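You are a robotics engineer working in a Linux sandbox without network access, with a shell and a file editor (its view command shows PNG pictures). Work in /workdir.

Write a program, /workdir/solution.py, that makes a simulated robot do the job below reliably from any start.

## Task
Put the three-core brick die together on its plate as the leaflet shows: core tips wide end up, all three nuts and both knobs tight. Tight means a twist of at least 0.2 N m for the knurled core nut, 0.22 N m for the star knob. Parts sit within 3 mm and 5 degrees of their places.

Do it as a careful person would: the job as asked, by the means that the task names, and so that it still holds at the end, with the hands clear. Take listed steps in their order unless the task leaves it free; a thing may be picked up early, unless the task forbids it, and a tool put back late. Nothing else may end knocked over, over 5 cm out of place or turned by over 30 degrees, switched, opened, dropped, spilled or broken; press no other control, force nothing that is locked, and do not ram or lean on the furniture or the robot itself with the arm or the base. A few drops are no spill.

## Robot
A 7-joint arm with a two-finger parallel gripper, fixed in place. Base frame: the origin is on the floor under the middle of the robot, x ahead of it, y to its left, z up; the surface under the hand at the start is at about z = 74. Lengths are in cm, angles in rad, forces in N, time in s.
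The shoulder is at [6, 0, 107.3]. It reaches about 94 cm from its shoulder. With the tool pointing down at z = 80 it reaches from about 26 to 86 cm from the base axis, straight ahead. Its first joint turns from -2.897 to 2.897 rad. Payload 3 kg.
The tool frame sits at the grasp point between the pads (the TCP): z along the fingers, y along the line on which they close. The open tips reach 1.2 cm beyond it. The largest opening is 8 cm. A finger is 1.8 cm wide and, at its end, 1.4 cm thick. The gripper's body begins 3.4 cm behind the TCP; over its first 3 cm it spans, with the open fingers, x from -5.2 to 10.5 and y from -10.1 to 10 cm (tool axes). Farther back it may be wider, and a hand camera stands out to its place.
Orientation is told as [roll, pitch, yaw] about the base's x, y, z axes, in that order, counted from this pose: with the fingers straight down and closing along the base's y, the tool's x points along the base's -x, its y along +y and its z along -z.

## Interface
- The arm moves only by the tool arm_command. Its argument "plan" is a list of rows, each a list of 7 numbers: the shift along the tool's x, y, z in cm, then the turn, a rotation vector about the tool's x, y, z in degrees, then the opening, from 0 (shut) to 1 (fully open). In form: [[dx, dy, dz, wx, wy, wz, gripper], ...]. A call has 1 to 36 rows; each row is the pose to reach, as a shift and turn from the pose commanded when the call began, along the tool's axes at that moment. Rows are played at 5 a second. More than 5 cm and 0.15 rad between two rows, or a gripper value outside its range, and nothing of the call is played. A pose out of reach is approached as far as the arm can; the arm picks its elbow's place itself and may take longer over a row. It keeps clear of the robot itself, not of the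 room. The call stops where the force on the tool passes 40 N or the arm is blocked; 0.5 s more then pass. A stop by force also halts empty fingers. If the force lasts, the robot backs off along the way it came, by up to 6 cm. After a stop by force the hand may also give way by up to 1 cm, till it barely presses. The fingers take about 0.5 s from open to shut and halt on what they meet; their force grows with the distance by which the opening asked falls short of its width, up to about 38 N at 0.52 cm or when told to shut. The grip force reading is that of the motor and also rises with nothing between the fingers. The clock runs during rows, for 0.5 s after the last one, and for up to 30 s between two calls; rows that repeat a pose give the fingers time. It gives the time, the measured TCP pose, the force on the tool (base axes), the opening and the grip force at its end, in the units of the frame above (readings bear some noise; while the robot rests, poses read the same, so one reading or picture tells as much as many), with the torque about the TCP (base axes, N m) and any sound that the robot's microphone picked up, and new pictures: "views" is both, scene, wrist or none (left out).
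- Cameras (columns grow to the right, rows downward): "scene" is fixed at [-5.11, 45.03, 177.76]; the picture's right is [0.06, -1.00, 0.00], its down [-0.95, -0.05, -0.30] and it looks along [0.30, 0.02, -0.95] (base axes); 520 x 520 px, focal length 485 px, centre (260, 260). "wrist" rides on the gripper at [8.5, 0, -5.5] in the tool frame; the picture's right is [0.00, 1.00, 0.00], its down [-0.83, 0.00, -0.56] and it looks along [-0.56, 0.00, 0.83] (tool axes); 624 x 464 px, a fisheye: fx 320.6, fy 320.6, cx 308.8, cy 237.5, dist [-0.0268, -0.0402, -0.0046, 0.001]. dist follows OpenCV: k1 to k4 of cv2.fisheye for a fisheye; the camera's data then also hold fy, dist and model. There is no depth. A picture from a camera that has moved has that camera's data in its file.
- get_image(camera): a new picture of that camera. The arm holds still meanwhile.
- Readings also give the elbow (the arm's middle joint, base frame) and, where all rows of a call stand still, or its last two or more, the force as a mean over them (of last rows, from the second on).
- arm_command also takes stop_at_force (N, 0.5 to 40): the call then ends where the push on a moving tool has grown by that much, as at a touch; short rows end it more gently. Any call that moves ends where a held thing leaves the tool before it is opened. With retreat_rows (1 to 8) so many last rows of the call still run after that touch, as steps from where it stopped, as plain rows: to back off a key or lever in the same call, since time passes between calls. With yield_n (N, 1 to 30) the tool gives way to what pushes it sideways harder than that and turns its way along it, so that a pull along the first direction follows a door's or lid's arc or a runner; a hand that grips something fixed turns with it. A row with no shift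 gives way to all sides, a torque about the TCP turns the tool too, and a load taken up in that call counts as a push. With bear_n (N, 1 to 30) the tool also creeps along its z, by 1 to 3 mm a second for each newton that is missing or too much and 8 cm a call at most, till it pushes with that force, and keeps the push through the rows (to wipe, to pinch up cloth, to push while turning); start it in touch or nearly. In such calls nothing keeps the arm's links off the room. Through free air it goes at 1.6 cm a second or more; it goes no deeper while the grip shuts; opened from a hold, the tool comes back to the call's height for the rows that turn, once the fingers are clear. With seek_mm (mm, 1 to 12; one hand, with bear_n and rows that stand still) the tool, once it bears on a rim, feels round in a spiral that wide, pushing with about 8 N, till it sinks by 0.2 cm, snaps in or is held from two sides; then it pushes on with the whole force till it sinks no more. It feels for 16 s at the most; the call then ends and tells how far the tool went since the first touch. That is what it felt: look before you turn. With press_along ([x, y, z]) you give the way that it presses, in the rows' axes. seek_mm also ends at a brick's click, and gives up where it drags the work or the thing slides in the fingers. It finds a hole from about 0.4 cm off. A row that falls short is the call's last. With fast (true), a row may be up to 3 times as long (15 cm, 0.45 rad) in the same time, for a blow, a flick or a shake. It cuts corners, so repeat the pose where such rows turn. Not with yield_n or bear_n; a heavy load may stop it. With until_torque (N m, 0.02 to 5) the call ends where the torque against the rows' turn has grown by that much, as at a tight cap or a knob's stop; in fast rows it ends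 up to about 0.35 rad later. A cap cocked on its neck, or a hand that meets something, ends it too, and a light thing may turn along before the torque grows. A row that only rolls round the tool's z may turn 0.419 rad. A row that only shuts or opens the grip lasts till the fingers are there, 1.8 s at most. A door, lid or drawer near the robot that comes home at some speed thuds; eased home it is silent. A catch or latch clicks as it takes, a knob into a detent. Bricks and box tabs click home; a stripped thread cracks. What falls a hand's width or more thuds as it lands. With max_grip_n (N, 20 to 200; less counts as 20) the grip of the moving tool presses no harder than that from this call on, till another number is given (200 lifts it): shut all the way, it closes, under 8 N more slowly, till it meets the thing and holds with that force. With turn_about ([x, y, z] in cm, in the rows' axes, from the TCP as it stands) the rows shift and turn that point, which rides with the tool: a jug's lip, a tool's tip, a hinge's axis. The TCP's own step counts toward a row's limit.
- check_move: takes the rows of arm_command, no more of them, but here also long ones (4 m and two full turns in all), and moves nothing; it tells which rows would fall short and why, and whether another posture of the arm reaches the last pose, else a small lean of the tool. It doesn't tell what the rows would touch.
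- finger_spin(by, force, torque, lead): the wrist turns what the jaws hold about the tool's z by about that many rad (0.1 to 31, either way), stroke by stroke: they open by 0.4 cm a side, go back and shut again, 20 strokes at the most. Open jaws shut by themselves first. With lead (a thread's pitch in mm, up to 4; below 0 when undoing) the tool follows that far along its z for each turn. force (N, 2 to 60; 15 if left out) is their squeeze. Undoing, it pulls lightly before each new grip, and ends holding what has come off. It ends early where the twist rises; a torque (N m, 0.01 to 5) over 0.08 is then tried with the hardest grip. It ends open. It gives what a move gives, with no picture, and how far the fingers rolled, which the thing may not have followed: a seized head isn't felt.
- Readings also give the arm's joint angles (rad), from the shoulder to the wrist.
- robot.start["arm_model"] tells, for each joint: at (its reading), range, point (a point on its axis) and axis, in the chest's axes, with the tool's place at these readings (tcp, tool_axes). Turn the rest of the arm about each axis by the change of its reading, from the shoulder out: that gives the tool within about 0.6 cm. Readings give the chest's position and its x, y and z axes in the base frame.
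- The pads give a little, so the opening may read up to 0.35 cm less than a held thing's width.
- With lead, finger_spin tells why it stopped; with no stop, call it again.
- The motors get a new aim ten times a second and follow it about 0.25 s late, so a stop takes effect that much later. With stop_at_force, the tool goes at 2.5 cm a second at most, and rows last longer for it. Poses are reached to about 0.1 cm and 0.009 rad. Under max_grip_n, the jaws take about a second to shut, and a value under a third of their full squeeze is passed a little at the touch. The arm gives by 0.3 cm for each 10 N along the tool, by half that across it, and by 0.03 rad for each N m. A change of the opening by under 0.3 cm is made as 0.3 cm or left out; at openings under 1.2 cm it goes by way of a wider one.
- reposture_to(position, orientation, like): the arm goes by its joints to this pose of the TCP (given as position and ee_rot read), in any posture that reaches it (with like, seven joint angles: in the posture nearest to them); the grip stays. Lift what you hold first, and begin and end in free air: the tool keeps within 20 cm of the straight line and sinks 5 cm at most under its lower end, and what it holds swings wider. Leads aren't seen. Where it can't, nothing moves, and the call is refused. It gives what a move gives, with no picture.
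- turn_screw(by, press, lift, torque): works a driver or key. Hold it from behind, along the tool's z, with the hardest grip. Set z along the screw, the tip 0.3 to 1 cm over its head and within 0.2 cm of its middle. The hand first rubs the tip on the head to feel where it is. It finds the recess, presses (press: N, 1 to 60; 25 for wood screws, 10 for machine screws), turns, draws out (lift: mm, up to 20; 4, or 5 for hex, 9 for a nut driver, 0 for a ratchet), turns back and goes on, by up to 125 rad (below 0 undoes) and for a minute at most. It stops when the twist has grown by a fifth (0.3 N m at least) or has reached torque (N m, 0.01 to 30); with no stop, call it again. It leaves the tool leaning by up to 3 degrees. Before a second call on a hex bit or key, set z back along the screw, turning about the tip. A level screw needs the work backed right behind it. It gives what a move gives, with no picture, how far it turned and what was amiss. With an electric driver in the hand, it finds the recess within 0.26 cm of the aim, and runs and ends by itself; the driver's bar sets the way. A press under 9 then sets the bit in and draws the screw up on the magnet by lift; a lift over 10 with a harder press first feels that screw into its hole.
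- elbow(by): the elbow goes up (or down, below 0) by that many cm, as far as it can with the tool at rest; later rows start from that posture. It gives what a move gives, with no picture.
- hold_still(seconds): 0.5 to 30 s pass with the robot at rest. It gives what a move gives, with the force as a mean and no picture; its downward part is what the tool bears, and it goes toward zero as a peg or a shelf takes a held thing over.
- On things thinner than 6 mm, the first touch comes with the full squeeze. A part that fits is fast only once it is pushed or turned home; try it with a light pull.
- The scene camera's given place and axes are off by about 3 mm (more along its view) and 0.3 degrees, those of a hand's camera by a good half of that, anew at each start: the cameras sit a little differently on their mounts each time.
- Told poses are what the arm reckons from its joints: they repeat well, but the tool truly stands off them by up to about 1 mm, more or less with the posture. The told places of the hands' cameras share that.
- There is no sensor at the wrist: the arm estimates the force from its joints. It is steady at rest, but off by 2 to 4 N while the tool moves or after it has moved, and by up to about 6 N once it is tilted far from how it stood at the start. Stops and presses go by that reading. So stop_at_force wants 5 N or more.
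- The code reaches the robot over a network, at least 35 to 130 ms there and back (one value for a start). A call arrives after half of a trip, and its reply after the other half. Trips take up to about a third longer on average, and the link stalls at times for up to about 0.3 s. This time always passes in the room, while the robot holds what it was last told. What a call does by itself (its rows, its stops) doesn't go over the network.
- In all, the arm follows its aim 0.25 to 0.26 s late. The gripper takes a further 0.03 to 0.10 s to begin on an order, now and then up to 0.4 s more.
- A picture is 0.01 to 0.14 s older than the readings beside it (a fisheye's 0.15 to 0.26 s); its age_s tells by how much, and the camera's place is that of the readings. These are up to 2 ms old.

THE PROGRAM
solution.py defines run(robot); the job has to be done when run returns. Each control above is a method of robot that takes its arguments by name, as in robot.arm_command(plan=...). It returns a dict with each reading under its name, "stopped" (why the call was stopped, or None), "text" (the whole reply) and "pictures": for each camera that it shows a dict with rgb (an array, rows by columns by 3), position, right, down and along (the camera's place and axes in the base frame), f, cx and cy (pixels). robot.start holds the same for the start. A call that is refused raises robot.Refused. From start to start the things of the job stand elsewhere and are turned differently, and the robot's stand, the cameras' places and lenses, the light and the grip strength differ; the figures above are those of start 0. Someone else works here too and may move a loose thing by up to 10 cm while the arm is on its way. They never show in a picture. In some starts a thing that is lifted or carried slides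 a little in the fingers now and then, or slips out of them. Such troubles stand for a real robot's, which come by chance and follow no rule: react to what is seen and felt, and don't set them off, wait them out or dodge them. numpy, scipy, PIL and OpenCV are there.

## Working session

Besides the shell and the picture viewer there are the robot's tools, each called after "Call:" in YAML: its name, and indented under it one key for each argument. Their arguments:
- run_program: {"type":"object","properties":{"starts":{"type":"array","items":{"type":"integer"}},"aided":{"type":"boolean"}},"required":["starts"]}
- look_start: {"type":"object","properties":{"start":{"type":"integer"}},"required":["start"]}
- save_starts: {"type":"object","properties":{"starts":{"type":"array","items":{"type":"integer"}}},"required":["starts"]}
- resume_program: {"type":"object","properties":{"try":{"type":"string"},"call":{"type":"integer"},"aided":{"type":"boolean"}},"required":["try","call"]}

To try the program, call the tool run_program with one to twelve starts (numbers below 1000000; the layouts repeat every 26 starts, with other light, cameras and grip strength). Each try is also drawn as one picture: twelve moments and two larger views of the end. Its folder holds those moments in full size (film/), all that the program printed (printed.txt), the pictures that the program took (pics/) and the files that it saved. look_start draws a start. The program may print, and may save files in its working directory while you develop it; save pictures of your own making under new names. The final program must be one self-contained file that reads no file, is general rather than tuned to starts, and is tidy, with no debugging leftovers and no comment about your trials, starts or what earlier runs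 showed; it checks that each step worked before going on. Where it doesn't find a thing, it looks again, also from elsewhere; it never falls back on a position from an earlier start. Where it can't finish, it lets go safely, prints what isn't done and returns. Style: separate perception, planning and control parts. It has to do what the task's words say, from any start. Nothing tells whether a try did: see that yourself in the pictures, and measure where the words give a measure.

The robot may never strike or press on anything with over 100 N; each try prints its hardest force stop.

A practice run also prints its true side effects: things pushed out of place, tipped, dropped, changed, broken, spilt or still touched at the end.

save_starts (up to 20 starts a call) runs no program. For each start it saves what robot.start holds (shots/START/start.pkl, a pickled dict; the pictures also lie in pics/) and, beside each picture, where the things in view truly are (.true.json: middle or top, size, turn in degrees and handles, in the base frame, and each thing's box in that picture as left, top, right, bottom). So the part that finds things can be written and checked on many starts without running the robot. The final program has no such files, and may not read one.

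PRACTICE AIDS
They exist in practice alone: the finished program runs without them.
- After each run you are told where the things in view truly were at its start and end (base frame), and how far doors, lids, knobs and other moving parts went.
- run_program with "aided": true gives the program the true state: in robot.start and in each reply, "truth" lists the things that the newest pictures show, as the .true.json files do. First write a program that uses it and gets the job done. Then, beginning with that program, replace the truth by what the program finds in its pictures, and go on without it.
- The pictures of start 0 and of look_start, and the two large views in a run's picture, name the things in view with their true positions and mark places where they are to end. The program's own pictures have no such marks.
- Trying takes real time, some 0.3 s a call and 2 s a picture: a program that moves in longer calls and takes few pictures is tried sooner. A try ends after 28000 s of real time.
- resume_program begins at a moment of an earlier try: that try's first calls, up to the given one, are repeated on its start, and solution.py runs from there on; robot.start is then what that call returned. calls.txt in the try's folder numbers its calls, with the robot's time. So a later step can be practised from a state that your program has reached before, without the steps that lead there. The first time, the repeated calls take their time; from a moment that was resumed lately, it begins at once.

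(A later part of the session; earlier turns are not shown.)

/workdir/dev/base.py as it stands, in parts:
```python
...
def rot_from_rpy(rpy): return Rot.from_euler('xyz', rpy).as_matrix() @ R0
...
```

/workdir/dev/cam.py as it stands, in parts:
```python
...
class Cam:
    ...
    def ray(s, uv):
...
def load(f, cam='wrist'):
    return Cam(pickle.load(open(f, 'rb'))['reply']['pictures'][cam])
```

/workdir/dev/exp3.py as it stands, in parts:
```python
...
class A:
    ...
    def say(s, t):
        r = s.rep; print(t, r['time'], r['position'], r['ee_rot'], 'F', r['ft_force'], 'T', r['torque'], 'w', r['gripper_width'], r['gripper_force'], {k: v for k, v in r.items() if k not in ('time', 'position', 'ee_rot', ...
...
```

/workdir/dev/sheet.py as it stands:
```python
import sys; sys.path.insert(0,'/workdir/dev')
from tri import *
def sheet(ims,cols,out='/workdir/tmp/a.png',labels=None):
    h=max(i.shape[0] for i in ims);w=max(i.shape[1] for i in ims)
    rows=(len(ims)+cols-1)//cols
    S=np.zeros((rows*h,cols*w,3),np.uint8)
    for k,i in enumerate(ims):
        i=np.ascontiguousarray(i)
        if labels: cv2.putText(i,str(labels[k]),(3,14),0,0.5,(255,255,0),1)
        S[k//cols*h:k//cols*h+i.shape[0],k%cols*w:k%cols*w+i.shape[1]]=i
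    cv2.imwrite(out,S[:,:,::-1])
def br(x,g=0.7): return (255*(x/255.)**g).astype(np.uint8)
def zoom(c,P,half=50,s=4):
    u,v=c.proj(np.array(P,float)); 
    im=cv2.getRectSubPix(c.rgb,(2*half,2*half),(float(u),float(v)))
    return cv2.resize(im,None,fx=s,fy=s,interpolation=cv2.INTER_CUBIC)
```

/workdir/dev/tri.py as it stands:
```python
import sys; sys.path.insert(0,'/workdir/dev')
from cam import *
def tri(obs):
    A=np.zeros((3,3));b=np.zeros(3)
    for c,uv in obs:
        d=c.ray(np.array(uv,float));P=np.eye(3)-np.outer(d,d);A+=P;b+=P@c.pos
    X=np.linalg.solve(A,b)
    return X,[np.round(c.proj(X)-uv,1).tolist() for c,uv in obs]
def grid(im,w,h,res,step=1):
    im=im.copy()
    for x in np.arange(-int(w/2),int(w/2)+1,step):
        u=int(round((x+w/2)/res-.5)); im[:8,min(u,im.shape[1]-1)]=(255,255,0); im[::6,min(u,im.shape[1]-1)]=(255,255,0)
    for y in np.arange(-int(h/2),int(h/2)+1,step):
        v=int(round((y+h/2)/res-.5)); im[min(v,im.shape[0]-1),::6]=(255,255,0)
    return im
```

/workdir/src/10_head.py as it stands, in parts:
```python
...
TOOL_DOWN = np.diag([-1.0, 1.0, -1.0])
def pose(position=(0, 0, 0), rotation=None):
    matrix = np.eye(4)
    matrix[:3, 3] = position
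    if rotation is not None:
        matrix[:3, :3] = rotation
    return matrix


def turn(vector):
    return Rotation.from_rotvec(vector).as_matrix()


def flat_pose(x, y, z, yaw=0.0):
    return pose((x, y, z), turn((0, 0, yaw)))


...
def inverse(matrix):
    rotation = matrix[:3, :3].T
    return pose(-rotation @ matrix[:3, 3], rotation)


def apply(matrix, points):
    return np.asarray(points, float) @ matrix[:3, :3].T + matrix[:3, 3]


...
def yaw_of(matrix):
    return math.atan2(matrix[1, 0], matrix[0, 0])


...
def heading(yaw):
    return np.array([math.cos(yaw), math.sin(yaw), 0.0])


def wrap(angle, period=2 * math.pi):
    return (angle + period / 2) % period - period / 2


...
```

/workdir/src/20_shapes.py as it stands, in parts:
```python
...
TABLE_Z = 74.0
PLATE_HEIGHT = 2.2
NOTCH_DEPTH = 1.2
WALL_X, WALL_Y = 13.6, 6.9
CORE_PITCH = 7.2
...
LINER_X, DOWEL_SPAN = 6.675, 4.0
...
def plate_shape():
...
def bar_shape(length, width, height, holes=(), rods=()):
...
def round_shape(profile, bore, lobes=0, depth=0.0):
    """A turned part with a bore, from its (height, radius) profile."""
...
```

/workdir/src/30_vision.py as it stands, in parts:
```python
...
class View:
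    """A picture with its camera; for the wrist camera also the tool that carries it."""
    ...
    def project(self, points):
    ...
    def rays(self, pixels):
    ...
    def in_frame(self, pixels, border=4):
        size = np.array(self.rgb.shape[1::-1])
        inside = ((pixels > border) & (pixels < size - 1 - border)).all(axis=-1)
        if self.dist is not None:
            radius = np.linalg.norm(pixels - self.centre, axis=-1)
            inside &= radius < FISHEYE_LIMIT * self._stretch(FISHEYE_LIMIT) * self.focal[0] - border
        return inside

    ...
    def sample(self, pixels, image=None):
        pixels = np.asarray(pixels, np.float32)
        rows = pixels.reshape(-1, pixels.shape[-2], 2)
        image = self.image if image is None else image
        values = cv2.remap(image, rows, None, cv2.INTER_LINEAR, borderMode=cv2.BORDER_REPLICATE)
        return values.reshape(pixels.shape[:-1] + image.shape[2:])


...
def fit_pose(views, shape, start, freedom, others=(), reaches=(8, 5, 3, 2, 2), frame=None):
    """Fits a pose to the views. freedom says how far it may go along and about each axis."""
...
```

View /workdir/runs/005_start0/film.png

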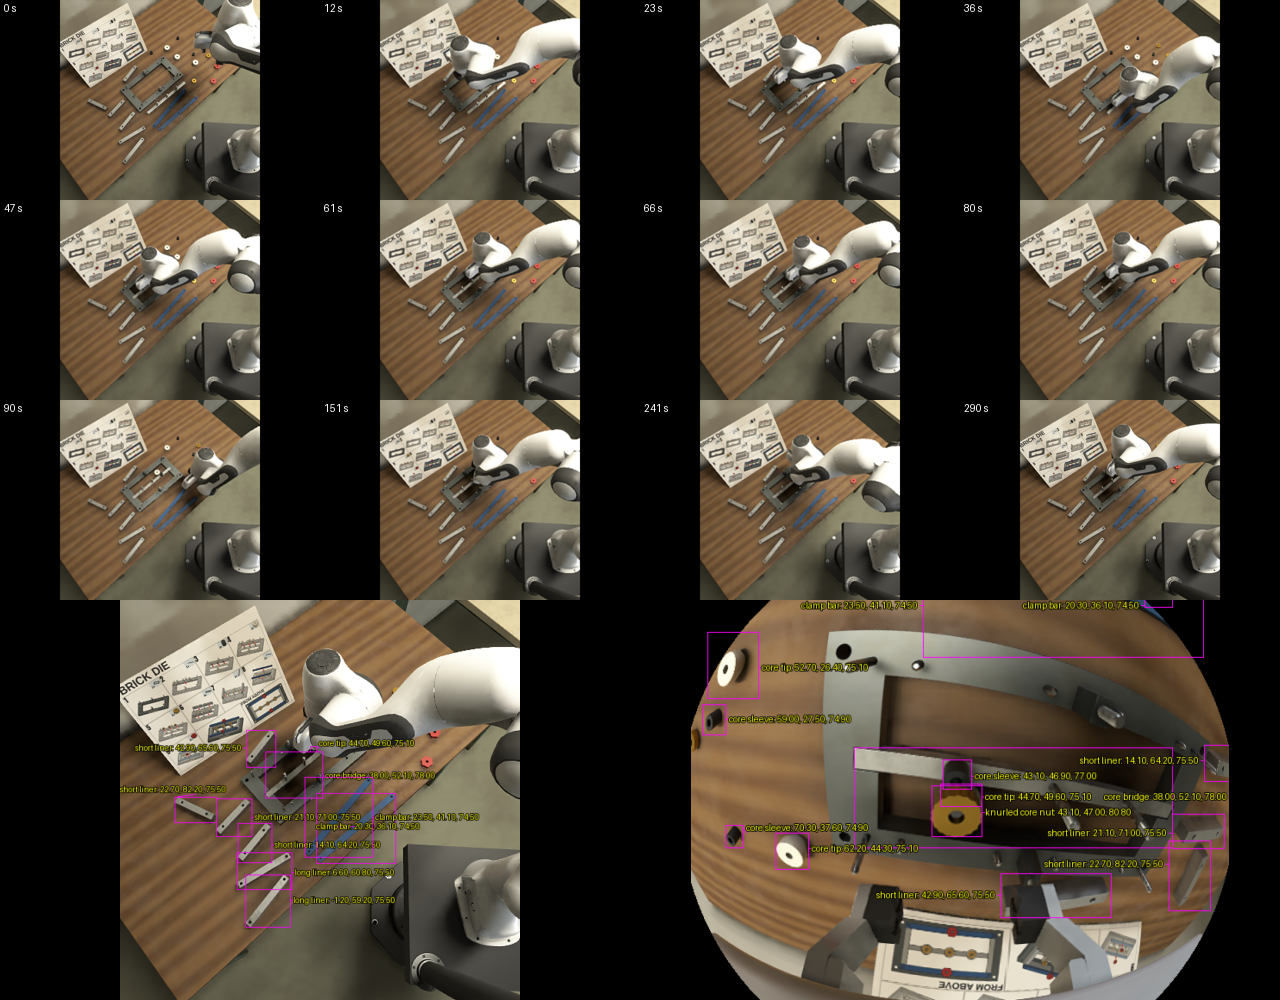

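```bash
cd /workdir && sed -i 's/^NOTCH_DEPTH = 1.2/NOTCH_DEPTH = 1.3/' src/20_shapes.py && cat > src/25_kit.py <<'EOF'
@dataclass(eq=False)
class Kind:
    """One sort of part: its model, its body's size, and how it is gripped."""
    name: str
    shape: Shape
    colour: str
    size: tuple
    period: float = math.pi
    grip_z: float = 0.0
    grip_width: float = 0.0

    @property
    def round(self):
        return self.size[0] == self.size[1]


PLATE = Kind("plate", plate_shape(), "grey", (34, 18, PLATE_HEIGHT))
BRIDGE = Kind("core bridge", bar_shape(29, 1.6, 1.2, rods=(-CORE_PITCH, 0, CORE_PITCH)),
              "grey", (29, 1.6, 1.2), grip_z=4.4, grip_width=0.8)
SLEEVE = Kind("core sleeve", round_shape([(0, 0.9), (1.8, 0.9)], 0.44),
              "black", (1.8, 1.8, 1.8), period=0, grip_z=1.75, grip_width=1.8)
TIP = Kind("core tip", round_shape([(0, 1.08), (1.0, 1.7), (2.2, 1.7)], 0.44),
           "grey", (3.4, 3.4, 2.2), period=0, grip_z=1.9, grip_width=3.4)
NUT = Kind("core nut", round_shape([(0, 1.32), (1.3, 1.32)], 0.42),
           "brass", (2.7, 2.7, 1.3), period=0, grip_z=1.35, grip_width=2.7)
SHORT_LINER = Kind("short liner", bar_shape(11.9, 1.8, 3, [(-DOWEL_SPAN, 0.35), (DOWEL_SPAN, 0.35)]),
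                   "grey", (11.9, 1.8, 3), grip_z=2.7, grip_width=1.8)
LONG_LINER = Kind("long liner", bar_shape(15.6, 1.8, 3, [(-WALL_Y, 0.35), (WALL_Y, 0.35)]),
                  "grey", (15.6, 1.8, 3), grip_z=2.7, grip_width=1.8)
CLAMP = Kind("clamp bar", bar_shape(29, 1.8, 1, [(-WALL_X, 0.35), (0, 0.45), (WALL_X, 0.35)]),
             "blue", (29, 1.8, 1), grip_z=1.35, grip_width=1.8)
KNOB = Kind("star knob", round_shape([(0, 1.66), (1.5, 1.66)], 0.42, lobes=6, depth=0.13),
            "red", (3.4, 3.4, 1.5), period=math.pi / 3, grip_z=1.4, grip_width=3.3)
PARTS = (BRIDGE, SLEEVE, TIP, NUT, SHORT_LINER, LONG_LINER, CLAMP, KNOB)


EOF
cat > src/35_search.py <<'EOF'
# =============================================================================
# Perception: finding things
# =============================================================================

@dataclass(eq=False)
class Thing:
    kind: Kind
    pose: np.ndarray
    score: float = 0.0

    @property
    def place(self):
        return self.pose[:3, 3]

    @property
    def model(self):
        return self.kind.shape, self.pose


def ramp(values, zero, one):
    return ((values - zero) / (one - zero)).clip(0, 1).astype(np.float32)


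def colour_maps(view):
    """How well each pixel fits each colour of the kit, judged against the wooden table."""
    logs = np.log(view.image + 4)
    warm, red = logs[..., 0] - logs[..., 2], logs[..., 0] - logs[..., 1]
    wood = (warm > 0.4) & (warm < 1.0) & (red > 0.13) & (red < 0.45)
    if wood.any():
        warm, red = warm - np.median(warm[wood]), red - np.median(red[wood])
    light = logs.mean(axis=2)
    around = cv2.medianBlur(view.image.mean(axis=2).astype(np.uint8), 31)
    relative = light - np.log(around + 4.0)
    yellow = warm - 2.2 * red
    grey = ramp(warm, -0.12, -0.34) * ramp(warm, -1.0, -0.8) * ramp(red, 0.1, 0.0)
    return {
        "grey": grey * ramp(yellow, 0.35, 0.2),
        "black": np.maximum(grey * ramp(relative, 0.5, 0.2), ramp(relative, -0.2, -0.5)),
        "blue": ramp(warm, -0.7, -0.95),
        "red": ramp(red, 0.15, 0.3),
        "brass": ramp(yellow, 0.1, 0.25) * ramp(red, 0.2, 0.1),
    }


def probes(kind):
    """Points on a thing's top, and groups of points just outside it."""
    length, width = kind.size[0] / 2, kind.size[1] / 2
    if kind is PLATE:
        xs, ys = np.linspace(-1, 1, 9), np.linspace(-1, 1, 5)

        def frame(x, y):
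            return [[(x * t, s * y) for t in xs] for s in (-1, 1)] + \
                   [[(s * x, y * t) for t in ys] for s in (-1, 1)]

        inside = sum(frame(16.0, 8.1) + frame(13.6, 6.8), [])
        return np.array(inside), [np.array(group) for group in frame(18, 10) + frame(11.2, 4.4)]
    if kind.round:
        circle = np.array([heading(k * math.pi / 6)[:2] for k in range(12)])
        inside = np.vstack([circle * (width - 0.3), circle[::2] * (width / 2 + 0.1)])
        return inside, np.split(circle * (width + 0.45), 4)
    xs = np.linspace(0.4 - length, length - 0.4, 9)
    inside = np.array([(x, s * (width - 0.4)) for x in xs for s in (-1, 1)])
    sides = [np.array([(x, s * (width + 0.6)) for x in xs]) for s in (-1, 1)]
    ends = [np.array([(s * (length + d), 0) for d in (0.6, 1.0)]) for s in (-1, 1)]
    return inside, sides + ends


def colour_peaks(view, likeness, kind, floor, centre, radius, limit):
    """The places and headings at which a thing's outline best matches the colours."""
    step = 0.2 if kind.round else 0.6 if kind is PLATE else 0.35
    inside, outside = probes(kind)
    pad = int((math.hypot(*kind.size[:2]) / 2 + 2) / step)
    half = int(radius / step)
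    axis = np.arange(-half - pad, half + pad + 1) * step
    xs, ys = np.meshgrid(centre[0] + axis, centre[1] + axis, indexing="ij")

    def plane(z):
        pixels = view.project(np.stack([xs, ys, np.full_like(xs, z)], axis=-1))
        values = np.where(view.in_frame(pixels), view.sample(pixels, likeness), np.float32(0.3))
        return cv2.GaussianBlur(values, (0, 0), 0.5)

    def at(values, point, spin):
        i, j = np.round(spin @ point / step).astype(int) + pad
        return values[i:i + 2 * half + 1, j:j + 2 * half + 1]

    top, bottom = plane(floor + kind.size[2]), plane(floor)
    body, beside = 0.75 * top + 0.25 * bottom, np.minimum(top, bottom)
    best = np.full((2 * half + 1,) * 2, -1, np.float32)
    yaws = np.zeros_like(best)
    for yaw in [0] if kind.round else np.arange(0, math.pi, 1.6 * step / kind.size[0]):
        spin = turn((0, 0, yaw))[:2, :2]
        groups = [sum(at(beside, p, spin) for p in group) / len(group) for group in outside]
        score = sum(at(body, p, spin) for p in inside) / len(inside)
        score -= 0.7 * sum(groups) / len(groups) + 0.3 * np.maximum.reduce(groups)
        yaws[score > best] = yaw
        best = np.maximum(best, score)
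    window = np.ones((int(1.2 / step) | 1,) * 2, np.uint8)
    peaks = np.argwhere((best >= cv2.dilate(best, window)) & (best > 0.3))
    peaks = sorted(map(tuple, peaks), key=lambda peak: -best[peak])
    things = []
    for i, j in peaks:
        place = flat_pose(xs[i + pad, j + pad], ys[i + pad, j + pad], floor, yaws[i, j])
        thing = Thing(kind, place, float(best[i, j]))
        if len(things) < limit and not any(overlap(thing, other) for other in things):
            things.append(thing)
    return things


def overlap(first, second):
    """Whether the middle of either thing lies within the other."""
    for a, b in ((first, second), (second, first)):
        local = np.abs(apply(inverse(a.pose), b.place)[:2])
        if (local < np.array(a.kind.size[:2]) / 2 + 0.3).all():
            if a.kind is not PLATE or b.kind is PLATE or (local > (12.7, 6)).any():
                return True
    return False


def refine(views, thing, others=(), slack=0.6):
    """Fits a thing that lies flat to the views, starting from several nearby poses."""
    kind = thing.kind
    view = views[-1]
    scale = view.focal[0] / np.linalg.norm(thing.place - view.eye)
    reach = float(np.clip(0.8 * slack * scale, 2, 10))
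    starts = [(0, 0, 0)]
    if kind is KNOB:
        starts += [(0, 0, -0.35), (0, 0, 0.35)]
    elif slack > 0.3:
        starts += [(0, -slack, 0), (0, slack, 0)]
        starts += [(-slack, 0, 0), (slack, 0, 0)] if kind.round else []
    freedom = np.array([slack, slack, 0.03, 0, 0, 0.2 * bool(kind.period)])
    reaches = (reach, max(2, 0.6 * reach), max(2, 0.35 * reach), 2)
    fits = [fit_pose(views, kind.shape, thing.pose @ flat_pose(x, y, 0, yaw), freedom, others, reaches)
            for x, y, yaw in starts]
    return max(fits, key=lambda fit: fit.support)


def detect(view, kinds, centre, radius, others=(), floor=TABLE_Z):
    """The things of these kinds that stand within radius of centre, best first."""
    colours = colour_maps(view)
    found = []
    for kind in kinds:
        for thing in colour_peaks(view, colours[kind.colour], kind, floor, centre, radius, 8):
            fit = refine([view], thing, others)
            if fit.count >= 15:
                found.append(Thing(kind, fit.pose, thing.score * fit.support))
                found[-1].dbg = (thing.score, fit.support)
    kept = []
    for thing in sorted(found, key=lambda thing: -thing.score):
        if thing.score > 0.2 and not any(overlap(thing, other) for other in kept):
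            kept.append(thing)
    return kept


EOF
cat > dev/t_detect.py <<'EOF'
import sys,time; sys.path.insert(0,'/workdir/dev')
from dbg import *
NM={'knurled core nut':'core nut'}
out={}
for i in [int(a) for a in sys.argv[1:]] or range(26):
    s=pickle.load(open(f'shots/{i}/start.pkl','rb'))
    v=View(s['pictures']['scene']); t=time.time()
    d=v.rays(v.centre); c=v.eye+d*(74-v.eye[2])/d[2]
    pl=detect(v,[PLATE],c,30)
    th=detect(v,PARTS,c,58,[p.model for p in pl[:1]])
    tr=json.load(open(f'shots/{i}/pics/000_scene.true.json'))['things']
    msg=[];errs=[]
    for t_ in tr:
        n=NM.get(t_['name'],t_['name']); m=[x for x in th if x.kind.name==n and np.linalg.norm(x.place[:2]-t_['centre'][:2])<1.5]
        if m: m[0].ok=1; errs.append((np.linalg.norm(m[0].place[:2]-t_['centre'][:2]),m[0].score))
        else: msg.append('-'+n)
    ex=[(x.kind.name,round(x.score,2)) for x in th if not hasattr(x,'ok') and x.kind not in (KNOB,NUT)]
    print(i,f'{time.time()-t:.1f}s','plate',[(round(p.score,2),(p.place[:2]-c[:2]).round(0).tolist()) for p in pl],'maxerr %.2f minscore %.2f'%(max(e[0] for e in errs),min(e[1] for e in errs)),'nuts',sum(x.kind is NUT for x in th),'knobs',sum(x.kind is KNOB for x in th),*msg,ex)
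    out[i]=[(x.kind.name,x.pose,x.score) for x in pl+th]
pickle.dump(out,open('tmp/det.pkl','wb'))
EOF
python3 dev/t_detect.py
```

```text
0 3.3s plate [(0.88, [10.0, 5.0])] maxerr 0.72 minscore 0.68 nuts 2 knobs 2 [('core sleeve', 0.35), ('core sleeve', 0.29), ('core bridge', 0.24)]
1 3.1s plate [(0.91, [7.0, 12.0])] maxerr 0.54 minscore 0.66 nuts 3 knobs 2 [('short liner', 0.32), ('core sleeve', 0.26), ('core bridge', 0.26), ('core sleeve', 0.25), ('core bridge', 0.2)]
2 3.1s plate [(0.89, [-3.0, 6.0])] maxerr 1.08 minscore 0.52 nuts 3 knobs 2 -short liner -short liner -short liner -long liner [('short liner', 0.41), ('core tip', 0.28), ('core tip', 0.28), ('long liner', 0.24), ('core bridge', 0.2), ('long liner', 0.2)]
3 3.4s plate [(0.92, [11.0, 7.0])] maxerr 0.89 minscore 0.74 nuts 5 knobs 2 [('core sleeve', 0.37), ('core tip', 0.36), ('core bridge', 0.23)]
4 3.0s plate [(0.59, [4.0, -2.0])] maxerr 0.52 minscore 0.31 nuts 3 knobs 2 -core bridge -clamp bar -clamp bar [('core sleeve', 0.31), ('long liner', 0.22), ('long liner', 0.22)]
5 3.0s plate [(0.91, [5.0, 8.0])] maxerr 0.63 minscore 0.71 nuts 3 knobs 2 [('core bridge', 0.22)]
6 2.1s plate [] maxerr 1.41 minscore 0.27 nuts 3 knobs 2 -clamp bar [('clamp bar', 0.49), ('long liner', 0.22)]
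7 3.1s plate [(0.92, [2.0, 1.0])] maxerr 0.51 minscore 0.74 nuts 3 knobs 2 -long liner [('core tip', 0.31), ('long liner', 0.26), ('core bridge', 0.25), ('core sleeve', 0.22), ('core sleeve', 0.21)]
8 2.2s plate [] maxerr 0.56 minscore 0.67 nuts 4 knobs 2 -core bridge -short liner -clamp bar [('clamp bar', 0.54), ('long liner', 0.26), ('core sleeve', 0.25)]
9 3.0s plate [(0.29, [-0.0, -1.0])] maxerr 0.73 minscore 0.72 nuts 3 knobs 2 -core bridge -long liner -long liner -clamp bar [('core sleeve', 0.33), ('short liner', 0.27), ('clamp bar', 0.25), ('long liner', 0.23), ('core sleeve', 0.2)]
10 3.1s plate [(0.88, [9.0, 8.0])] maxerr 0.77 minscore 0.73 nuts 3 knobs 2 -short liner [('core sleeve', 0.41), ('core sleeve', 0.32), ('core bridge', 0.26), ('core bridge', 0.22), ('core bridge', 0.21)]
11 1.9s plate [] maxerr 1.36 minscore 0.33 nuts 2 knobs 2 -core bridge -short liner -long liner [('long liner', 0.3), ('core bridge', 0.29)]
12 3.1s plate [(0.91, [-2.0, 4.0])] maxerr 0.61 minscore 0.72 nuts 3 knobs 2 -short liner -long liner -long liner [('long liner', 0.28), ('core tip', 0.24)]
13 3.1s plate [(0.93, [11.0, 3.0])] maxerr 0.43 minscore 0.70 nuts 3 knobs 2 -core sleeve [('core sleeve', 0.23), ('core sleeve', 0.22)]
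14 3.0s plate [(0.84, [3.0, 0.0])] maxerr 0.48 minscore 0.47 nuts 3 knobs 2 [('core sleeve', 0.37), ('core sleeve', 0.3), ('core sleeve', 0.23)]
15 3.1s plate [(0.2, [-0.0, 5.0])] maxerr 1.12 minscore 0.52 nuts 3 knobs 2 -core bridge -core tip -clamp bar [('long liner', 0.26), ('core sleeve', 0.23)]
16 2.0s plate [] maxerr 0.67 minscore 0.42 nuts 3 knobs 2 -clamp bar -clamp bar []
17 2.0s plate [] maxerr 0.50 minscore 0.38 nuts 3 knobs 2 -core bridge -short liner -short liner -long liner [('core sleeve', 0.41), ('core sleeve', 0.35), ('core tip', 0.3), ('short liner', 0.29), ('long liner', 0.28), ('core sleeve', 0.25), ('core bridge', 0.2), ('core bridge', 0.2)]
18 2.2s plate [] maxerr 1.04 minscore 0.70 nuts 3 knobs 2 -core bridge -core tip -clamp bar -clamp bar [('clamp bar', 0.37), ('core sleeve', 0.31), ('core bridge', 0.23), ('short liner', 0.23), ('long liner', 0.21)]
19 3.0s plate [(0.91, [7.0, -2.0])] maxerr 0.78 minscore 0.38 nuts 3 knobs 2 -short liner [('core tip', 0.28), ('long liner', 0.25), ('core tip', 0.21)]
20 3.2s plate [(0.89, [5.0, 7.0])] maxerr 0.61 minscore 0.69 nuts 3 knobs 2 -clamp bar -clamp bar [('core sleeve', 0.37), ('clamp bar', 0.36), ('core sleeve', 0.28)]
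21 2.8s plate [(0.54, [1.0, 3.0])] maxerr 1.48 minscore 0.78 nuts 5 knobs 2 -core bridge -core sleeve -core sleeve -short liner -short liner -short liner -short liner -long liner -long liner -clamp bar -core nut [('core sleeve', 0.96), ('core sleeve', 0.94), ('short liner', 0.84), ('short liner', 0.82), ('short liner', 0.76), ('clamp bar', 0.5), ('long liner', 0.36), ('core tip', 0.31), ('core tip', 0.31), ('core bridge', 0.28), ('long liner', 0.24)]
22 2.9s plate [(0.89, [10.0, 1.0])] maxerr 1.00 minscore 0.65 nuts 3 knobs 2 [('core sleeve', 0.29)]
23 2.8s plate [(0.91, [9.0, -2.0])] maxerr 0.82 minscore 0.66 nuts 3 knobs 2 [('long liner', 0.28), ('core tip', 0.22), ('core bridge', 0.21), ('core sleeve', 0.2)]
24 2.6s plate [(0.24, [4.0, -4.0])] maxerr 0.93 minscore 0.73 nuts 3 knobs 2 -core bridge -short liner -short liner -long liner -long liner -clamp bar [('core tip', 0.27), ('core sleeve', 0.25), ('core tip', 0.25), ('core tip', 0.22)]
25 2.9s plate [(0.84, [-1.0, 3.0])] maxerr 0.70 minscore 0.63 nuts 3 knobs 2 [('core sleeve', 0.28), ('core sleeve', 0.24)]
```

```bash
cd /workdir && python3 - <<'EOF'
import sys; sys.path.insert(0,'dev')
from dbg import *
det=pickle.load(open('tmp/det.pkl','rb'))
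ims=[]
import collections
for i in range(26):
    s=pickle.load(open(f'shots/{i}/start.pkl','rb'))
    tr=json.load(open(f'shots/{i}/pics/000_scene.true.json'))['things']
    far=max(tr,key=lambda t:math.hypot(t['centre'][0]-6,t['centre'][1])); near=min(tr,key=lambda t:math.hypot(t['centre'][0]-6,t['centre'][1]))
    az=[math.degrees(math.atan2(t['centre'][1],t['centre'][0]-6)) for t in tr]
    def d(t): return '%s r=%.0f rel=%.0f'%(t['name'][:11],math.hypot(t['centre'][0]-6,t['centre'][1]),wrap(t['yaw']-math.degrees(math.atan2(t['centre'][1],t['centre'][0]-6)),180))
    p=det[i][0]; txt=''
    if p[0]=='plate' and p[2]>0.5:
        P=p[1]; 
        if (P[:2,1]@(P[:2,3]-[6,0]))<0: P=P@flat_pose(0,0,0,math.pi)
        L={}
        for n,T,sc in det[i][1:]:
            if sc>0.6 and n in('core nut','star knob'): L.setdefault(n,[]).append(apply(inverse(P),T[:3,3]))
        for t in tr: L.setdefault(t['name'],[]).append(apply(inverse(P),t['centre']))
        sm=[q for n in L if 'liner' not in n and 'bar' not in n and 'bridge' not in n for q in L[n]]
        q=min(sm,key=lambda q:max(abs(q[0])-17,abs(q[1])-9))
        txt='plate r=%.0f az=%.0f yaw=%.0f | clamps y %s small %s'%(math.hypot(P[0,3]-6,P[1,3]),math.degrees(math.atan2(P[1,3],P[0,3]-6)),math.degrees(yaw_of(P))+90,[np.round(c[:2]).tolist() for c in L['clamp bar']],q[:2].round(1))
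        if len(ims)<6 and p[2]>0.85:
            v=View(s['pictures']['scene']); X,Y=np.meshgrid(np.arange(-65,65,.25),np.arange(60,-45,-.25))
            ims.append(v.sample(v.project(apply(P,np.stack([X,Y,0*X],-1)))).astype(np.uint8))
    print(i,d(far),'|',d(near),'| az %.0f..%.0f'%(min(az),max(az)),txt)
sheet(ims,3)
EOF
```

```text
0 short liner r=84 rel=-11 | clamp bar r=39 rel=66 | az 27..97 plate r=61 az=59 yaw=45 | clamps y [[-1.0, -24.0], [-2.0, -18.0]] small [23.1 11.8]
1 short liner r=79 rel=-68 | core sleeve r=31 rel=76 | az 10..94 plate r=57 az=60 yaw=45 | clamps y [[2.0, -25.0], [4.0, -19.0]] small [21.6  4.4]
2 core tip r=85 rel=-66 | clamp bar r=36 rel=82 | az 20..83 plate r=59 az=50 yaw=45 | clamps y [[1.0, -23.0], [-0.0, -18.0]] small [ 18.8 -12. ]
3 short liner r=88 rel=73 | core sleeve r=40 rel=-73 | az 21..87 plate r=66 az=58 yaw=45 | clamps y [[-20.0, -25.0], [-1.0, -18.0]] small [11.7 13.4]
4 short liner r=82 rel=28 | clamp bar r=33 rel=67 | az 17..98 plate r=55 az=55 yaw=45 | clamps y [[-1.0, -23.0], [-2.0, -18.0]] small [ 1.7 11.7]
5 short liner r=86 rel=58 | clamp bar r=41 rel=66 | az 26..90 plate r=61 az=58 yaw=45 | clamps y [[-6.0, -24.0], [-2.0, -18.0]] small [20.5 10.5]
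6 short liner r=85 rel=-60 | clamp bar r=38 rel=76 | az 5..88 
7 core tip r=81 rel=-53 | clamp bar r=36 rel=76 | az 23..93 plate r=60 az=54 yaw=45 | clamps y [[1.0, -25.0], [-2.0, -19.0]] small [20.7  6.4]
8 short liner r=76 rel=34 | clamp bar r=26 rel=-89 | az -27..51 
9 short liner r=80 rel=38 | clamp bar r=29 rel=-84 | az -84..-5 
10 short liner r=81 rel=-4 | clamp bar r=35 rel=85 | az 11..93 plate r=59 az=49 yaw=45 | clamps y [[-0.0, -24.0], [2.0, -18.0]] small [24.2  3.3]
11 short liner r=78 rel=-59 | clamp bar r=27 rel=-79 | az -87..5 
12 short liner r=74 rel=-37 | clamp bar r=28 rel=82 | az -84..11 plate r=51 az=-32 yaw=-45 | clamps y [[7.0, -22.0], [1.0, -18.0]] small [ 19.9 -13.9]
13 short liner r=81 rel=83 | knurled cor r=37 rel=83 | az 18..97 plate r=58 az=64 yaw=45 | clamps y [[-16.0, -24.0], [2.0, -18.0]] small [20.3 14.6]
14 short liner r=85 rel=9 | core sleeve r=32 rel=-60 | az -31..62 plate r=57 az=21 yaw=0 | clamps y [[4.0, -23.0], [1.0, -17.0]] small [20.8  0.8]
15 short liner r=73 rel=-63 | knurled cor r=33 rel=-70 | az 9..94 
16 short liner r=86 rel=18 | clamp bar r=38 rel=69 | az 13..91 
17 short liner r=84 rel=72 | clamp bar r=35 rel=-61 | az 13..100 
18 short liner r=78 rel=-45 | clamp bar r=32 rel=61 | az -31..55 
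19 core sleeve r=77 rel=-34 | clamp bar r=28 rel=-66 | az -76..6 plate r=50 az=-38 yaw=-45 | clamps y [[18.0, -24.0], [-0.0, -18.0]] small [20.7  4.3]
20 core sleeve r=83 rel=-18 | clamp bar r=33 rel=74 | az 8..94 plate r=55 az=55 yaw=45 | clamps y [[1.0, -23.0], [4.0, -18.0]] small [20.4  6.9]
21 short liner r=78 rel=-66 | clamp bar r=33 rel=70 | az 16..95 plate r=57 az=54 yaw=45 | clamps y [[-3.0, -25.0], [-3.0, -21.0]] small [ 13.4 -13.6]
22 short liner r=88 rel=46 | clamp bar r=37 rel=77 | az 7..92 plate r=60 az=49 yaw=45 | clamps y [[0.0, -24.0], [0.0, -19.0]] small [ 0.7 11.9]
23 short liner r=88 rel=7 | clamp bar r=41 rel=82 | az 13..77 plate r=64 az=44 yaw=45 | clamps y [[-5.0, -23.0], [1.0, -18.0]] small [21.4  5.4]
24 short liner r=83 rel=-10 | clamp bar r=28 rel=-89 | az 26..99 
25 short liner r=83 rel=-9 | clamp bar r=33 rel=79 | az 17..91 plate r=56 az=54 yaw=45 | clamps y [[2.0, -23.0], [-0.0, -18.0]] small [ 22.7 -14.8]
```

View /workdir/tmp/a.png

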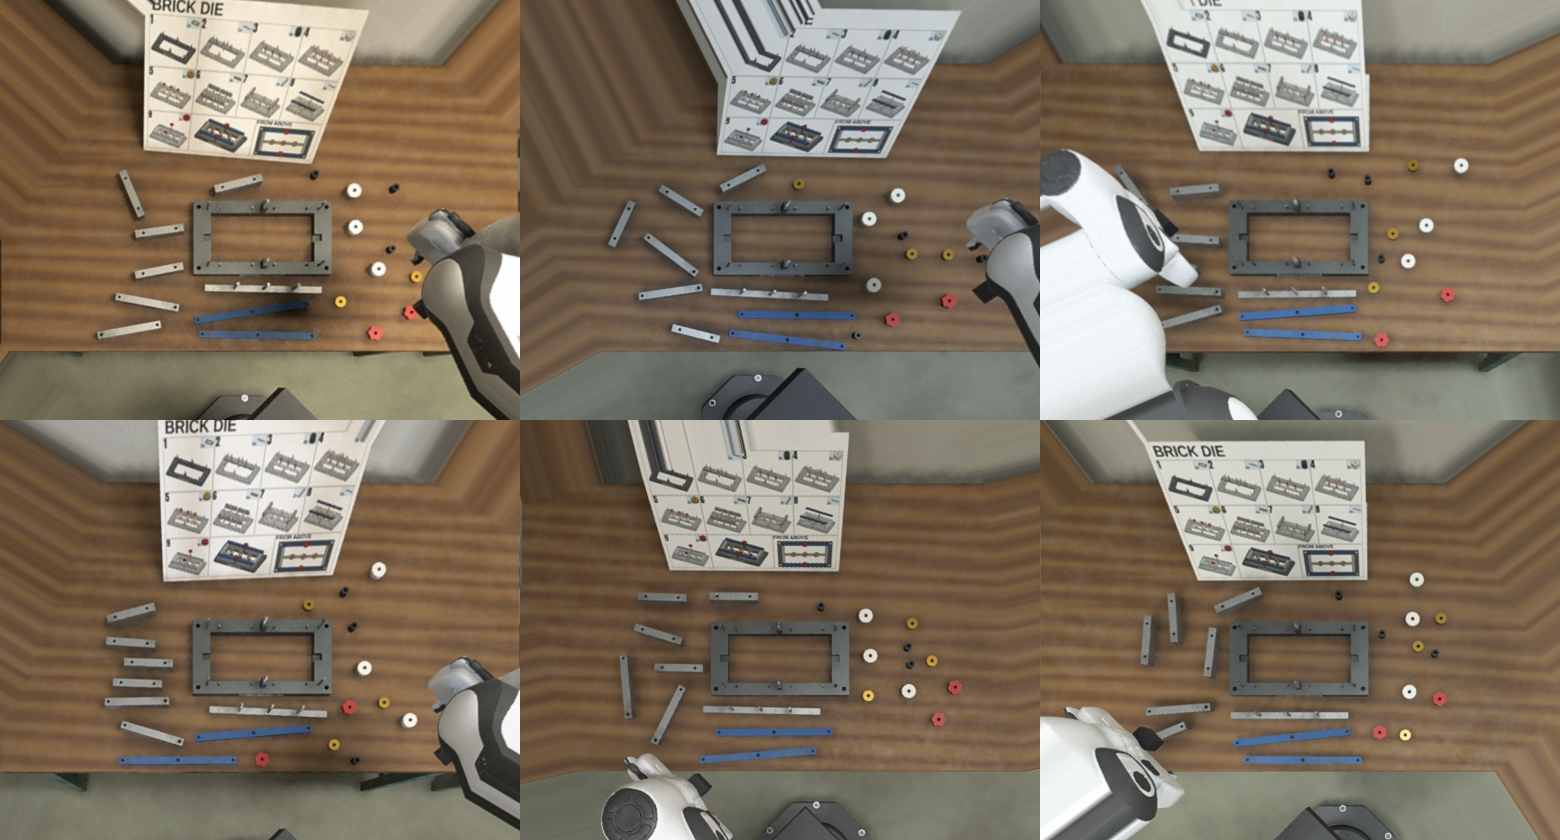

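```bash
cd /workdir && python3 - <<'EOF'
import sys; sys.path.insert(0,'dev')
from tri import *
d='runs/003_start0/'
C=[load(d+f'leaf{k}.pkl') for k in range(6)]
s=Cam(pickle.load(open('shots/0/start.pkl','rb'))['pictures']['scene'])
P=[tri([(C[2],(423,104)),(C[1],(1137-624,113)),(C[3],(444,672-464)),(s,(236/3,685/3))]),
tri([(C[0],(1459-1248,103)),(C[5],(1476-1248,673-464)),(s,(682/3,397/3))]),
tri([(C[2],(313,313)),(C[1],(1073-624,305)),(C[3],(314,904-464)),(s,(218/3,431/3))])]
P=[tri([(C[0],(423,104)),(C[1],(1137-624,113)),(C[3],(444,672-464)),(s,(236/3,685/3))]),
tri([(C[2],(1459-1248,103)),(C[5],(1476-1248,673-464)),(s,(682/3,397/3))]),
tri([(C[0],(313,313)),(C[1],(1073-624,305)),(C[3],(314,904-464)),(s,(218/3,431/3))]),
tri([(C[2],(1471-1248,417)),(s,(527/3,93/3))])]
for p in P: print(p)
a,b=P[0][0],P[1][0]; e=(b-a)/np.linalg.norm(b-a); print(np.linalg.norm(b-a))
n=np.cross(e,P[3][0]-a); n/=np.linalg.norm(n); print('slope',np.degrees(np.arccos(abs(n[2]))), (P[2][0]-a)@n)
r=s.ray(np.array([526/3,22/3])); X=s.pos+r*((a-s.pos)@n)/(r@n); print(X,np.linalg.norm(X-b))
s3=json=None
import json
for t in json.load(open('shots/3/pics/000_scene.true.json'))['things']:
    if 'liner' in t['name']: print(t['name'],t['centre'],t['yaw'])
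EOF
cat > dev/exp4.py <<'EOF'
def run(robot):
    a = A(robot)
    s = View(robot.start['pictures']['scene'])
    spot = s.eye + s.pose[:3, 2] * 52 + (12, 0, 0); print(spot)
    for k, R in enumerate([turn((0, 0, 0.9)) @ turn((0, -1.25, 0)) @ TOOL_DOWN, turn((0, 0, 0.9)) @ turn((0, -1.25, 0)) @ TOOL_DOWN @ turn((0, 0, math.pi / 2)), turn((0, 0, 0.9)) @ turn((0, -1.25, 0)) @ TOOL_DOWN @ turn((0, 0, -math.pi / 2))]):
        try:
            a.rep = robot.reposture_to(position=[float(v) for v in spot + (12, 14, 0)], orientation=[float(v) for v in Rotation.from_matrix(R @ TOOL_DOWN).as_euler('xyz')])
        except robot.Refused as e: print(e); continue
        a.say('pose'); r = robot.get_image(camera='scene'); pickle.dump({'reply': r, 'last': a.rep}, open(f'hand{k}.pkl', 'wb'))
    r = robot.check_move(plan=[[0, 0, 40, 0, 0, 0, 1], [0, 0, 70, 0, 0, 0, 1]]); print(r)
    r = robot.check_move(plan=[[0, 0, 1, 0, 0, 0, 1]]); print(r)
EOF
cat src/10_head.py src/20_shapes.py src/30_vision.py dev/exp3.py dev/exp4.py > solution.py
```

```text
(array([36.63910819, 83.57751618, 74.84797899]), [[132.6, 22.8], [-48.0, -9.4], [-77.9, -6.6], [24.1, -16.3]])
(array([59.12420208, 63.38602618, 68.50645877]), [[-107.0, 22.2], [81.0, -23.5], [-24.7, 12.3]])
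(array([46.94592239, 78.94372341, 91.7632375 ]), [[232.5, -19.5], [-68.7, 3.8], [-103.0, 17.6], [34.9, -10.4]])
(array([60.48176918, 75.30973767, 98.76778665]), [[-116.7, -9.5], [-50.1, 23.6]])
30.87864301397692
slope 71.29070936781883 2.9016761486487894
[72.01110354 66.63322862 99.42575695] 33.654413572106186
short liner [15.2, 72.4, 75.5] -47.0
short liner [20.6, 74.0, 75.5] -47.0
short liner [21.0, 80.5, 75.5] -49.0
short liner [26.1, 85.5, 75.5] 150.0
long liner [9.2, 61.3, 75.5] -62.0
long liner [12.0, 69.4, 75.5] -44.0
```

Call:
run_program:
  starts: [3]
  aided: true

```text
start 3: the program ran to its end; ended at 12 s after 8 calls; force stops 0; side effects: none; picture: runs/006_start3/film.png
truly, at the start (base frame, cm): core bridge middle [33.4, 45.2, 77.1], turned -47.0 degrees; core sleeve middle [67.6, 52.8, 74.9], turned 3.0 degrees; core tip middle [56.2, 19.1, 75.1], turned 140.0 degrees; core sleeve middle [40.2, 21.3, 74.9], turned 139.0 degrees; core tip middle [57.3, 36.0, 75.1], turned 33.0 degrees; core sleeve middle [63.0, 45.2, 74.9], turned -92.0 degrees; core tip middle [76.8, 50.5, 75.1], turned 153.0 degrees; short liner middle [15.2, 72.4, 75.5], turned -47.0 degrees; short liner middle [20.6, 74.0, 75.5], turned -47.0 degrees; short liner middle [21.0, 80.5, 75.5], turned -49.0 degrees; short liner middle [26.1, 85.5, 75.5], turned 150.0 degrees; long liner middle [9.2, 61.3, 75.5], turned -62.0 degrees; clamp bar middle [9.2, 52.5, 74.5], turned -45.0 degrees; long liner middle [12.0, 69.4, 75.5], turned -44.0 degrees; clamp bar middle [27.2, 44.1, 74.5], turned -40.0 degrees; knurled core nut middle [39.1, 27.9, 74.6], turned 102.0 degrees
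truly, at the end (base frame, cm): core bridge middle [33.4, 45.2, 77.1], turned -47.0 degrees; core sleeve middle [40.2, 21.3, 74.9], turned 139.0 degrees; short liner middle [15.2, 72.4, 75.5], turned -47.0 degrees; short liner middle [20.6, 74.0, 75.5], turned -47.0 degrees; short liner middle [21.0, 80.5, 75.5], turned -49.0 degrees; short liner middle [26.1, 85.5, 75.5], turned 150.0 degrees; long liner middle [9.2, 61.3, 75.5], turned -62.0 degrees; clamp bar middle [9.2, 52.5, 74.5], turned -45.0 degrees; long liner middle [12.0, 69.4, 75.5], turned -44.0 degrees; clamp bar middle [27.2, 44.1, 74.5], turned -40.0 degrees; knurled core nut middle [39.1, 27.9, 74.6], turned 102.0 degrees; knurled core nut middle [59.1, 56.8, 74.6], turned -171.0 degrees; star knob middle [48.3, 31.8, 74.8], turned -59.0 degrees; star knob middle [23.9, 38.0, 74.8], turned -62.0 degrees
bar', 'centre': [27.2, 44.1, 74.5], 'size': [29.0, 1.8, 1.0], 'yaw': -40.0, 'tilt': 0, 'foot_top_z': [74.0, 75.0]}, {'name': 'knurled core nut', 'centre': [39.1, 27.9, 74.6], 'size': [2.7, 2.7, 1.3], 'yaw': 102.0, 'tilt': 0, 'foot_top_z': [74.0, 75.3]}], 'pictures': {}}
{'stopped': None, 'text': 'every row is in reach', 'every row is in reach': '', 'truth': [{'name': 'core bridge', 'centre': [33.4, 45.2, 77.1], 'size': [29.0, 1.6, 6.2], 'yaw': -47.0, 'tilt': 0, 'foot_top_z': [74.0, 80.2]}, {'name': 'core sleeve', 'centre': [67.6, 52.8, 74.9], 'size': [1.8, 1.8, 1.8], 'yaw': 3.0, 'tilt': 0, 'foot_top_z': [74.0, 75.8]}, {'name': 'core tip', 'centre': [56.2, 19.1, 75.1], 'size': [3.4, 3.4, 2.2], 'yaw': 140.0, 'tilt': 0, 'foot_top_z': [74.0, 76.2]}, {'name': 'core sleeve', 'centre': [40.2, 21.3, 74.9], 'size': [1.8, 1.8, 1.8], 'yaw': 139.0, 'tilt': 0, 'foot_top_z': [74.0, 75.8]}, {'name': 'core tip', 'centre':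 [57.3, 36.0, 75.1], 'size': [3.4, 3.4, 2.2], 'yaw': 33.0, 'tilt': 0, 'foot_top_z': [74.0, 76.2]}, {'name': 'core sleeve', 'centre': [63.0, 45.2, 74.9], 'size': [1.8, 1.8, 1.8], 'yaw': -92.0, 'tilt': 0, 'foot_top_z': [74.0, 75.8]}, {'name': 'core tip', 'centre': [76.8, 50.5, 75.1], 'size': [3.4, 3.4, 2.2], 'yaw': 153.0, 'tilt': 0, 'foot_top_z': [74.0, 76.2]}, {'name': 'short liner', 'centre': [15.2, 72.4, 75.5], 'size': [11.9, 1.8, 3.0], 'yaw': -47.0, 'tilt': 0, 'foot_top_z': [74.0, 77.0]}, {'name': 'short liner', 'centre': [20.6, 74.0, 75.5], 'size': [11.9, 1.8, 3.0], 'yaw': -47.0, 'tilt': 0, 'foot_top_z': [74.0, 77.0]}, {'name': 'short liner', 'centre': [21.0, 80.5, 75.5], 'size': [11.9, 1.8, 3.0], 'yaw': -49.0, 'tilt': 0, 'foot_top_z': [74.0, 77.0]}, {'name': 'short liner', 'centre': [26.1, 85.5, 75.5], 'size': [11.9, 1.8, 3.0], 'yaw': 150.0, 'tilt': 0, 'foot_top_z': [74.0, 77.0]}, {'name': 'long liner', 'centre': [9.2, 61.3, 75.5], 'size': [15.6, 1.8, 3.0], 'yaw': -62.0, 'tilt': 0, 'foot_top_z': [74.0, 77.0]}, {'name': 'clamp bar', 'centre': [9.2, 52.5, 74.5], 'size': [29.0, 1.8, 1.0], 'yaw': -45.0, 'tilt': 0, 'foot_top_z': [74.0, 75.0]}, {'name': 'long liner', 'centre': [12.0, 69.4, 75.5], 'size': [15.6, 1.8, 3.0], 'yaw': -44.0, 'tilt': 0, 'foot_top_z': [74.0, 77.0]}, {'name': 'clamp bar', 'centre': [27.2, 44.1, 74.5], 'size': [29.0, 1.8, 1.0], 'yaw': -40.0, 'tilt': 0, 'foot_top_z': [74.0, 75.0]}, {'name': 'knurled core nut', 'centre': [39.1, 27.9, 74.6], 'size': [2.7, 2.7, 1.3], 'yaw': 102.0, 'tilt': 0, 'foot_top_z': [74.0, 75.3]}], 'pictures': {}}
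```

```bash
cd /workdir && cut -c1-420 runs/006_start3/printed.txt | head -6; python3 - <<'EOF'
import sys; sys.path.insert(0,'dev')
from tri import *
d='runs/003_start0/'
C=[load(d+f'leaf{k}.pkl') for k in range(6)]
s=Cam(pickle.load(open('shots/0/start.pkl','rb'))['pictures']['scene'])
P=[tri([(C[2],(423,104)),(C[1],(1137-624,113)),(C[3],(444,672-464)),(s,(236/3,685/3))]),
tri([(C[0],(1459-1248,103)),(C[5],(1476-1248,673-464)),(s,(682/3,397/3))]),
tri([(C[0],(1471-1248,417)),(s,(527/3,93/3))])]
for p in P: print(p)
a,b=P[0][0],P[1][0]; e=(b-a)/np.linalg.norm(b-a); print(np.linalg.norm(b-a))
n=np.cross(e,P[2][0]-a); n/=np.linalg.norm(n); print('slope',np.degrees(np.arccos(abs(n[2]))))
r=s.ray(np.array([526/3,22/3])); X=s.pos+r*((a-s.pos)@n)/(r@n); print(X,np.linalg.norm(X-b))
from base import rot_from_rpy
from sheet import sheet,br
ims=[]
for k in range(3):
    try: z=pickle.load(open(f'runs/006_start3/hand{k}.pkl','rb'))
    except: continue
    c=Cam(z['reply']['pictures']['scene']); R=rot_from_rpy(z['last']['ee_rot']); p=np.array(z['last']['position'])
    loc=R.T@(c.pos-p); print(loc)
    ax=R[:,0] if abs(loc[1])>abs(loc[0]) else R[:,1]
    ims.append(grid(br(c.plane(p-8*R[:,2],ax,R[:,2],26,22,0.045)),26,22,0.045,2))
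sheet(ims,3)
EOF
```

```text
[ 22.883  44.419 130.916]
pose 2.7 [34.8, 58.46, 130.93] [0.002, -1.248, 0.897] F [0.2, -0.3, -1.9] T [0.22, -0.28, -0.06] w 8.01 0.1 {}
pose 7.3 [34.87, 58.45, 130.88] [1.251, -0.002, -0.67] F [0.4, -0.3, 1.1] T [0.17, 0.05, -0.06] w 8.01 0.0 {}
pose 11.8 [34.88, 58.39, 130.95] [-1.248, 0.0, 2.47] F [-1.9, -0.6, -0.5] T [0.16, -0.14, -0.07] w 8.01 0.1 {}
{'stopped': None, 'text': 'would fall short: row 1, 2 (row 1: the arm is stretched; short by 10.0 cm and 0.0 rad; no clear posture reaches the last pose from here)', 'would fall short': 'row 1, 2 (row 1: the arm is stretched; short by 10.0 cm and 0.0 rad; no clear posture reaches the last pose from here)', 'truth': [{'name': 'core bridge', 'centre': [33.4, 45.2, 77.1], 'size': [29.0, 1.6, 6.2], 'yaw': -47.0, 'tilt': 
{'stopped': None, 'text': 'every row is in reach', 'every row is in reach': '', 'truth': [{'name': 'core bridge', 'centre': [33.4, 45.2, 77.1], 'size': [29.0, 1.6, 6.2], 'yaw': -47.0, 'tilt': 0, 'foot_top_z': [74.0, 80.2]}, {'name': 'core sleeve', 'centre': [67.6, 52.8, 74.9], 'size': [1.8, 1.8, 1.8], 'yaw': 3.0, 'tilt': 0, 'foot_top_z': [74.0, 75.8]}, {'name': 'core tip', 'centre': [56.2, 19.1, 75.1], 'size': [3.4, 
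(array([32.82351081, 88.5506668 , 74.64933224]), [[1.4, -2.7], [0.5, 2.7], [1.0, -4.1], [0.1, -1.7]])
(array([59.47581582, 56.53771636, 75.31334651]), [[1.9, -4.1], [3.1, -1.0], [0.5, -2.3]])
(array([68.23998531, 66.27373419, 97.28495601]), [[3.3, -0.0], [1.1, -0.5]])
41.6607161888918
slope 59.49157610590056
[ 70.79406079  66.29230958 100.66194417] 29.42458429766909
[-33.90135501  20.59467099 -53.10687578]
[ 20.60170396  34.16065921 -53.03443463]
[-20.68192218 -33.89833319 -53.09394506]
```

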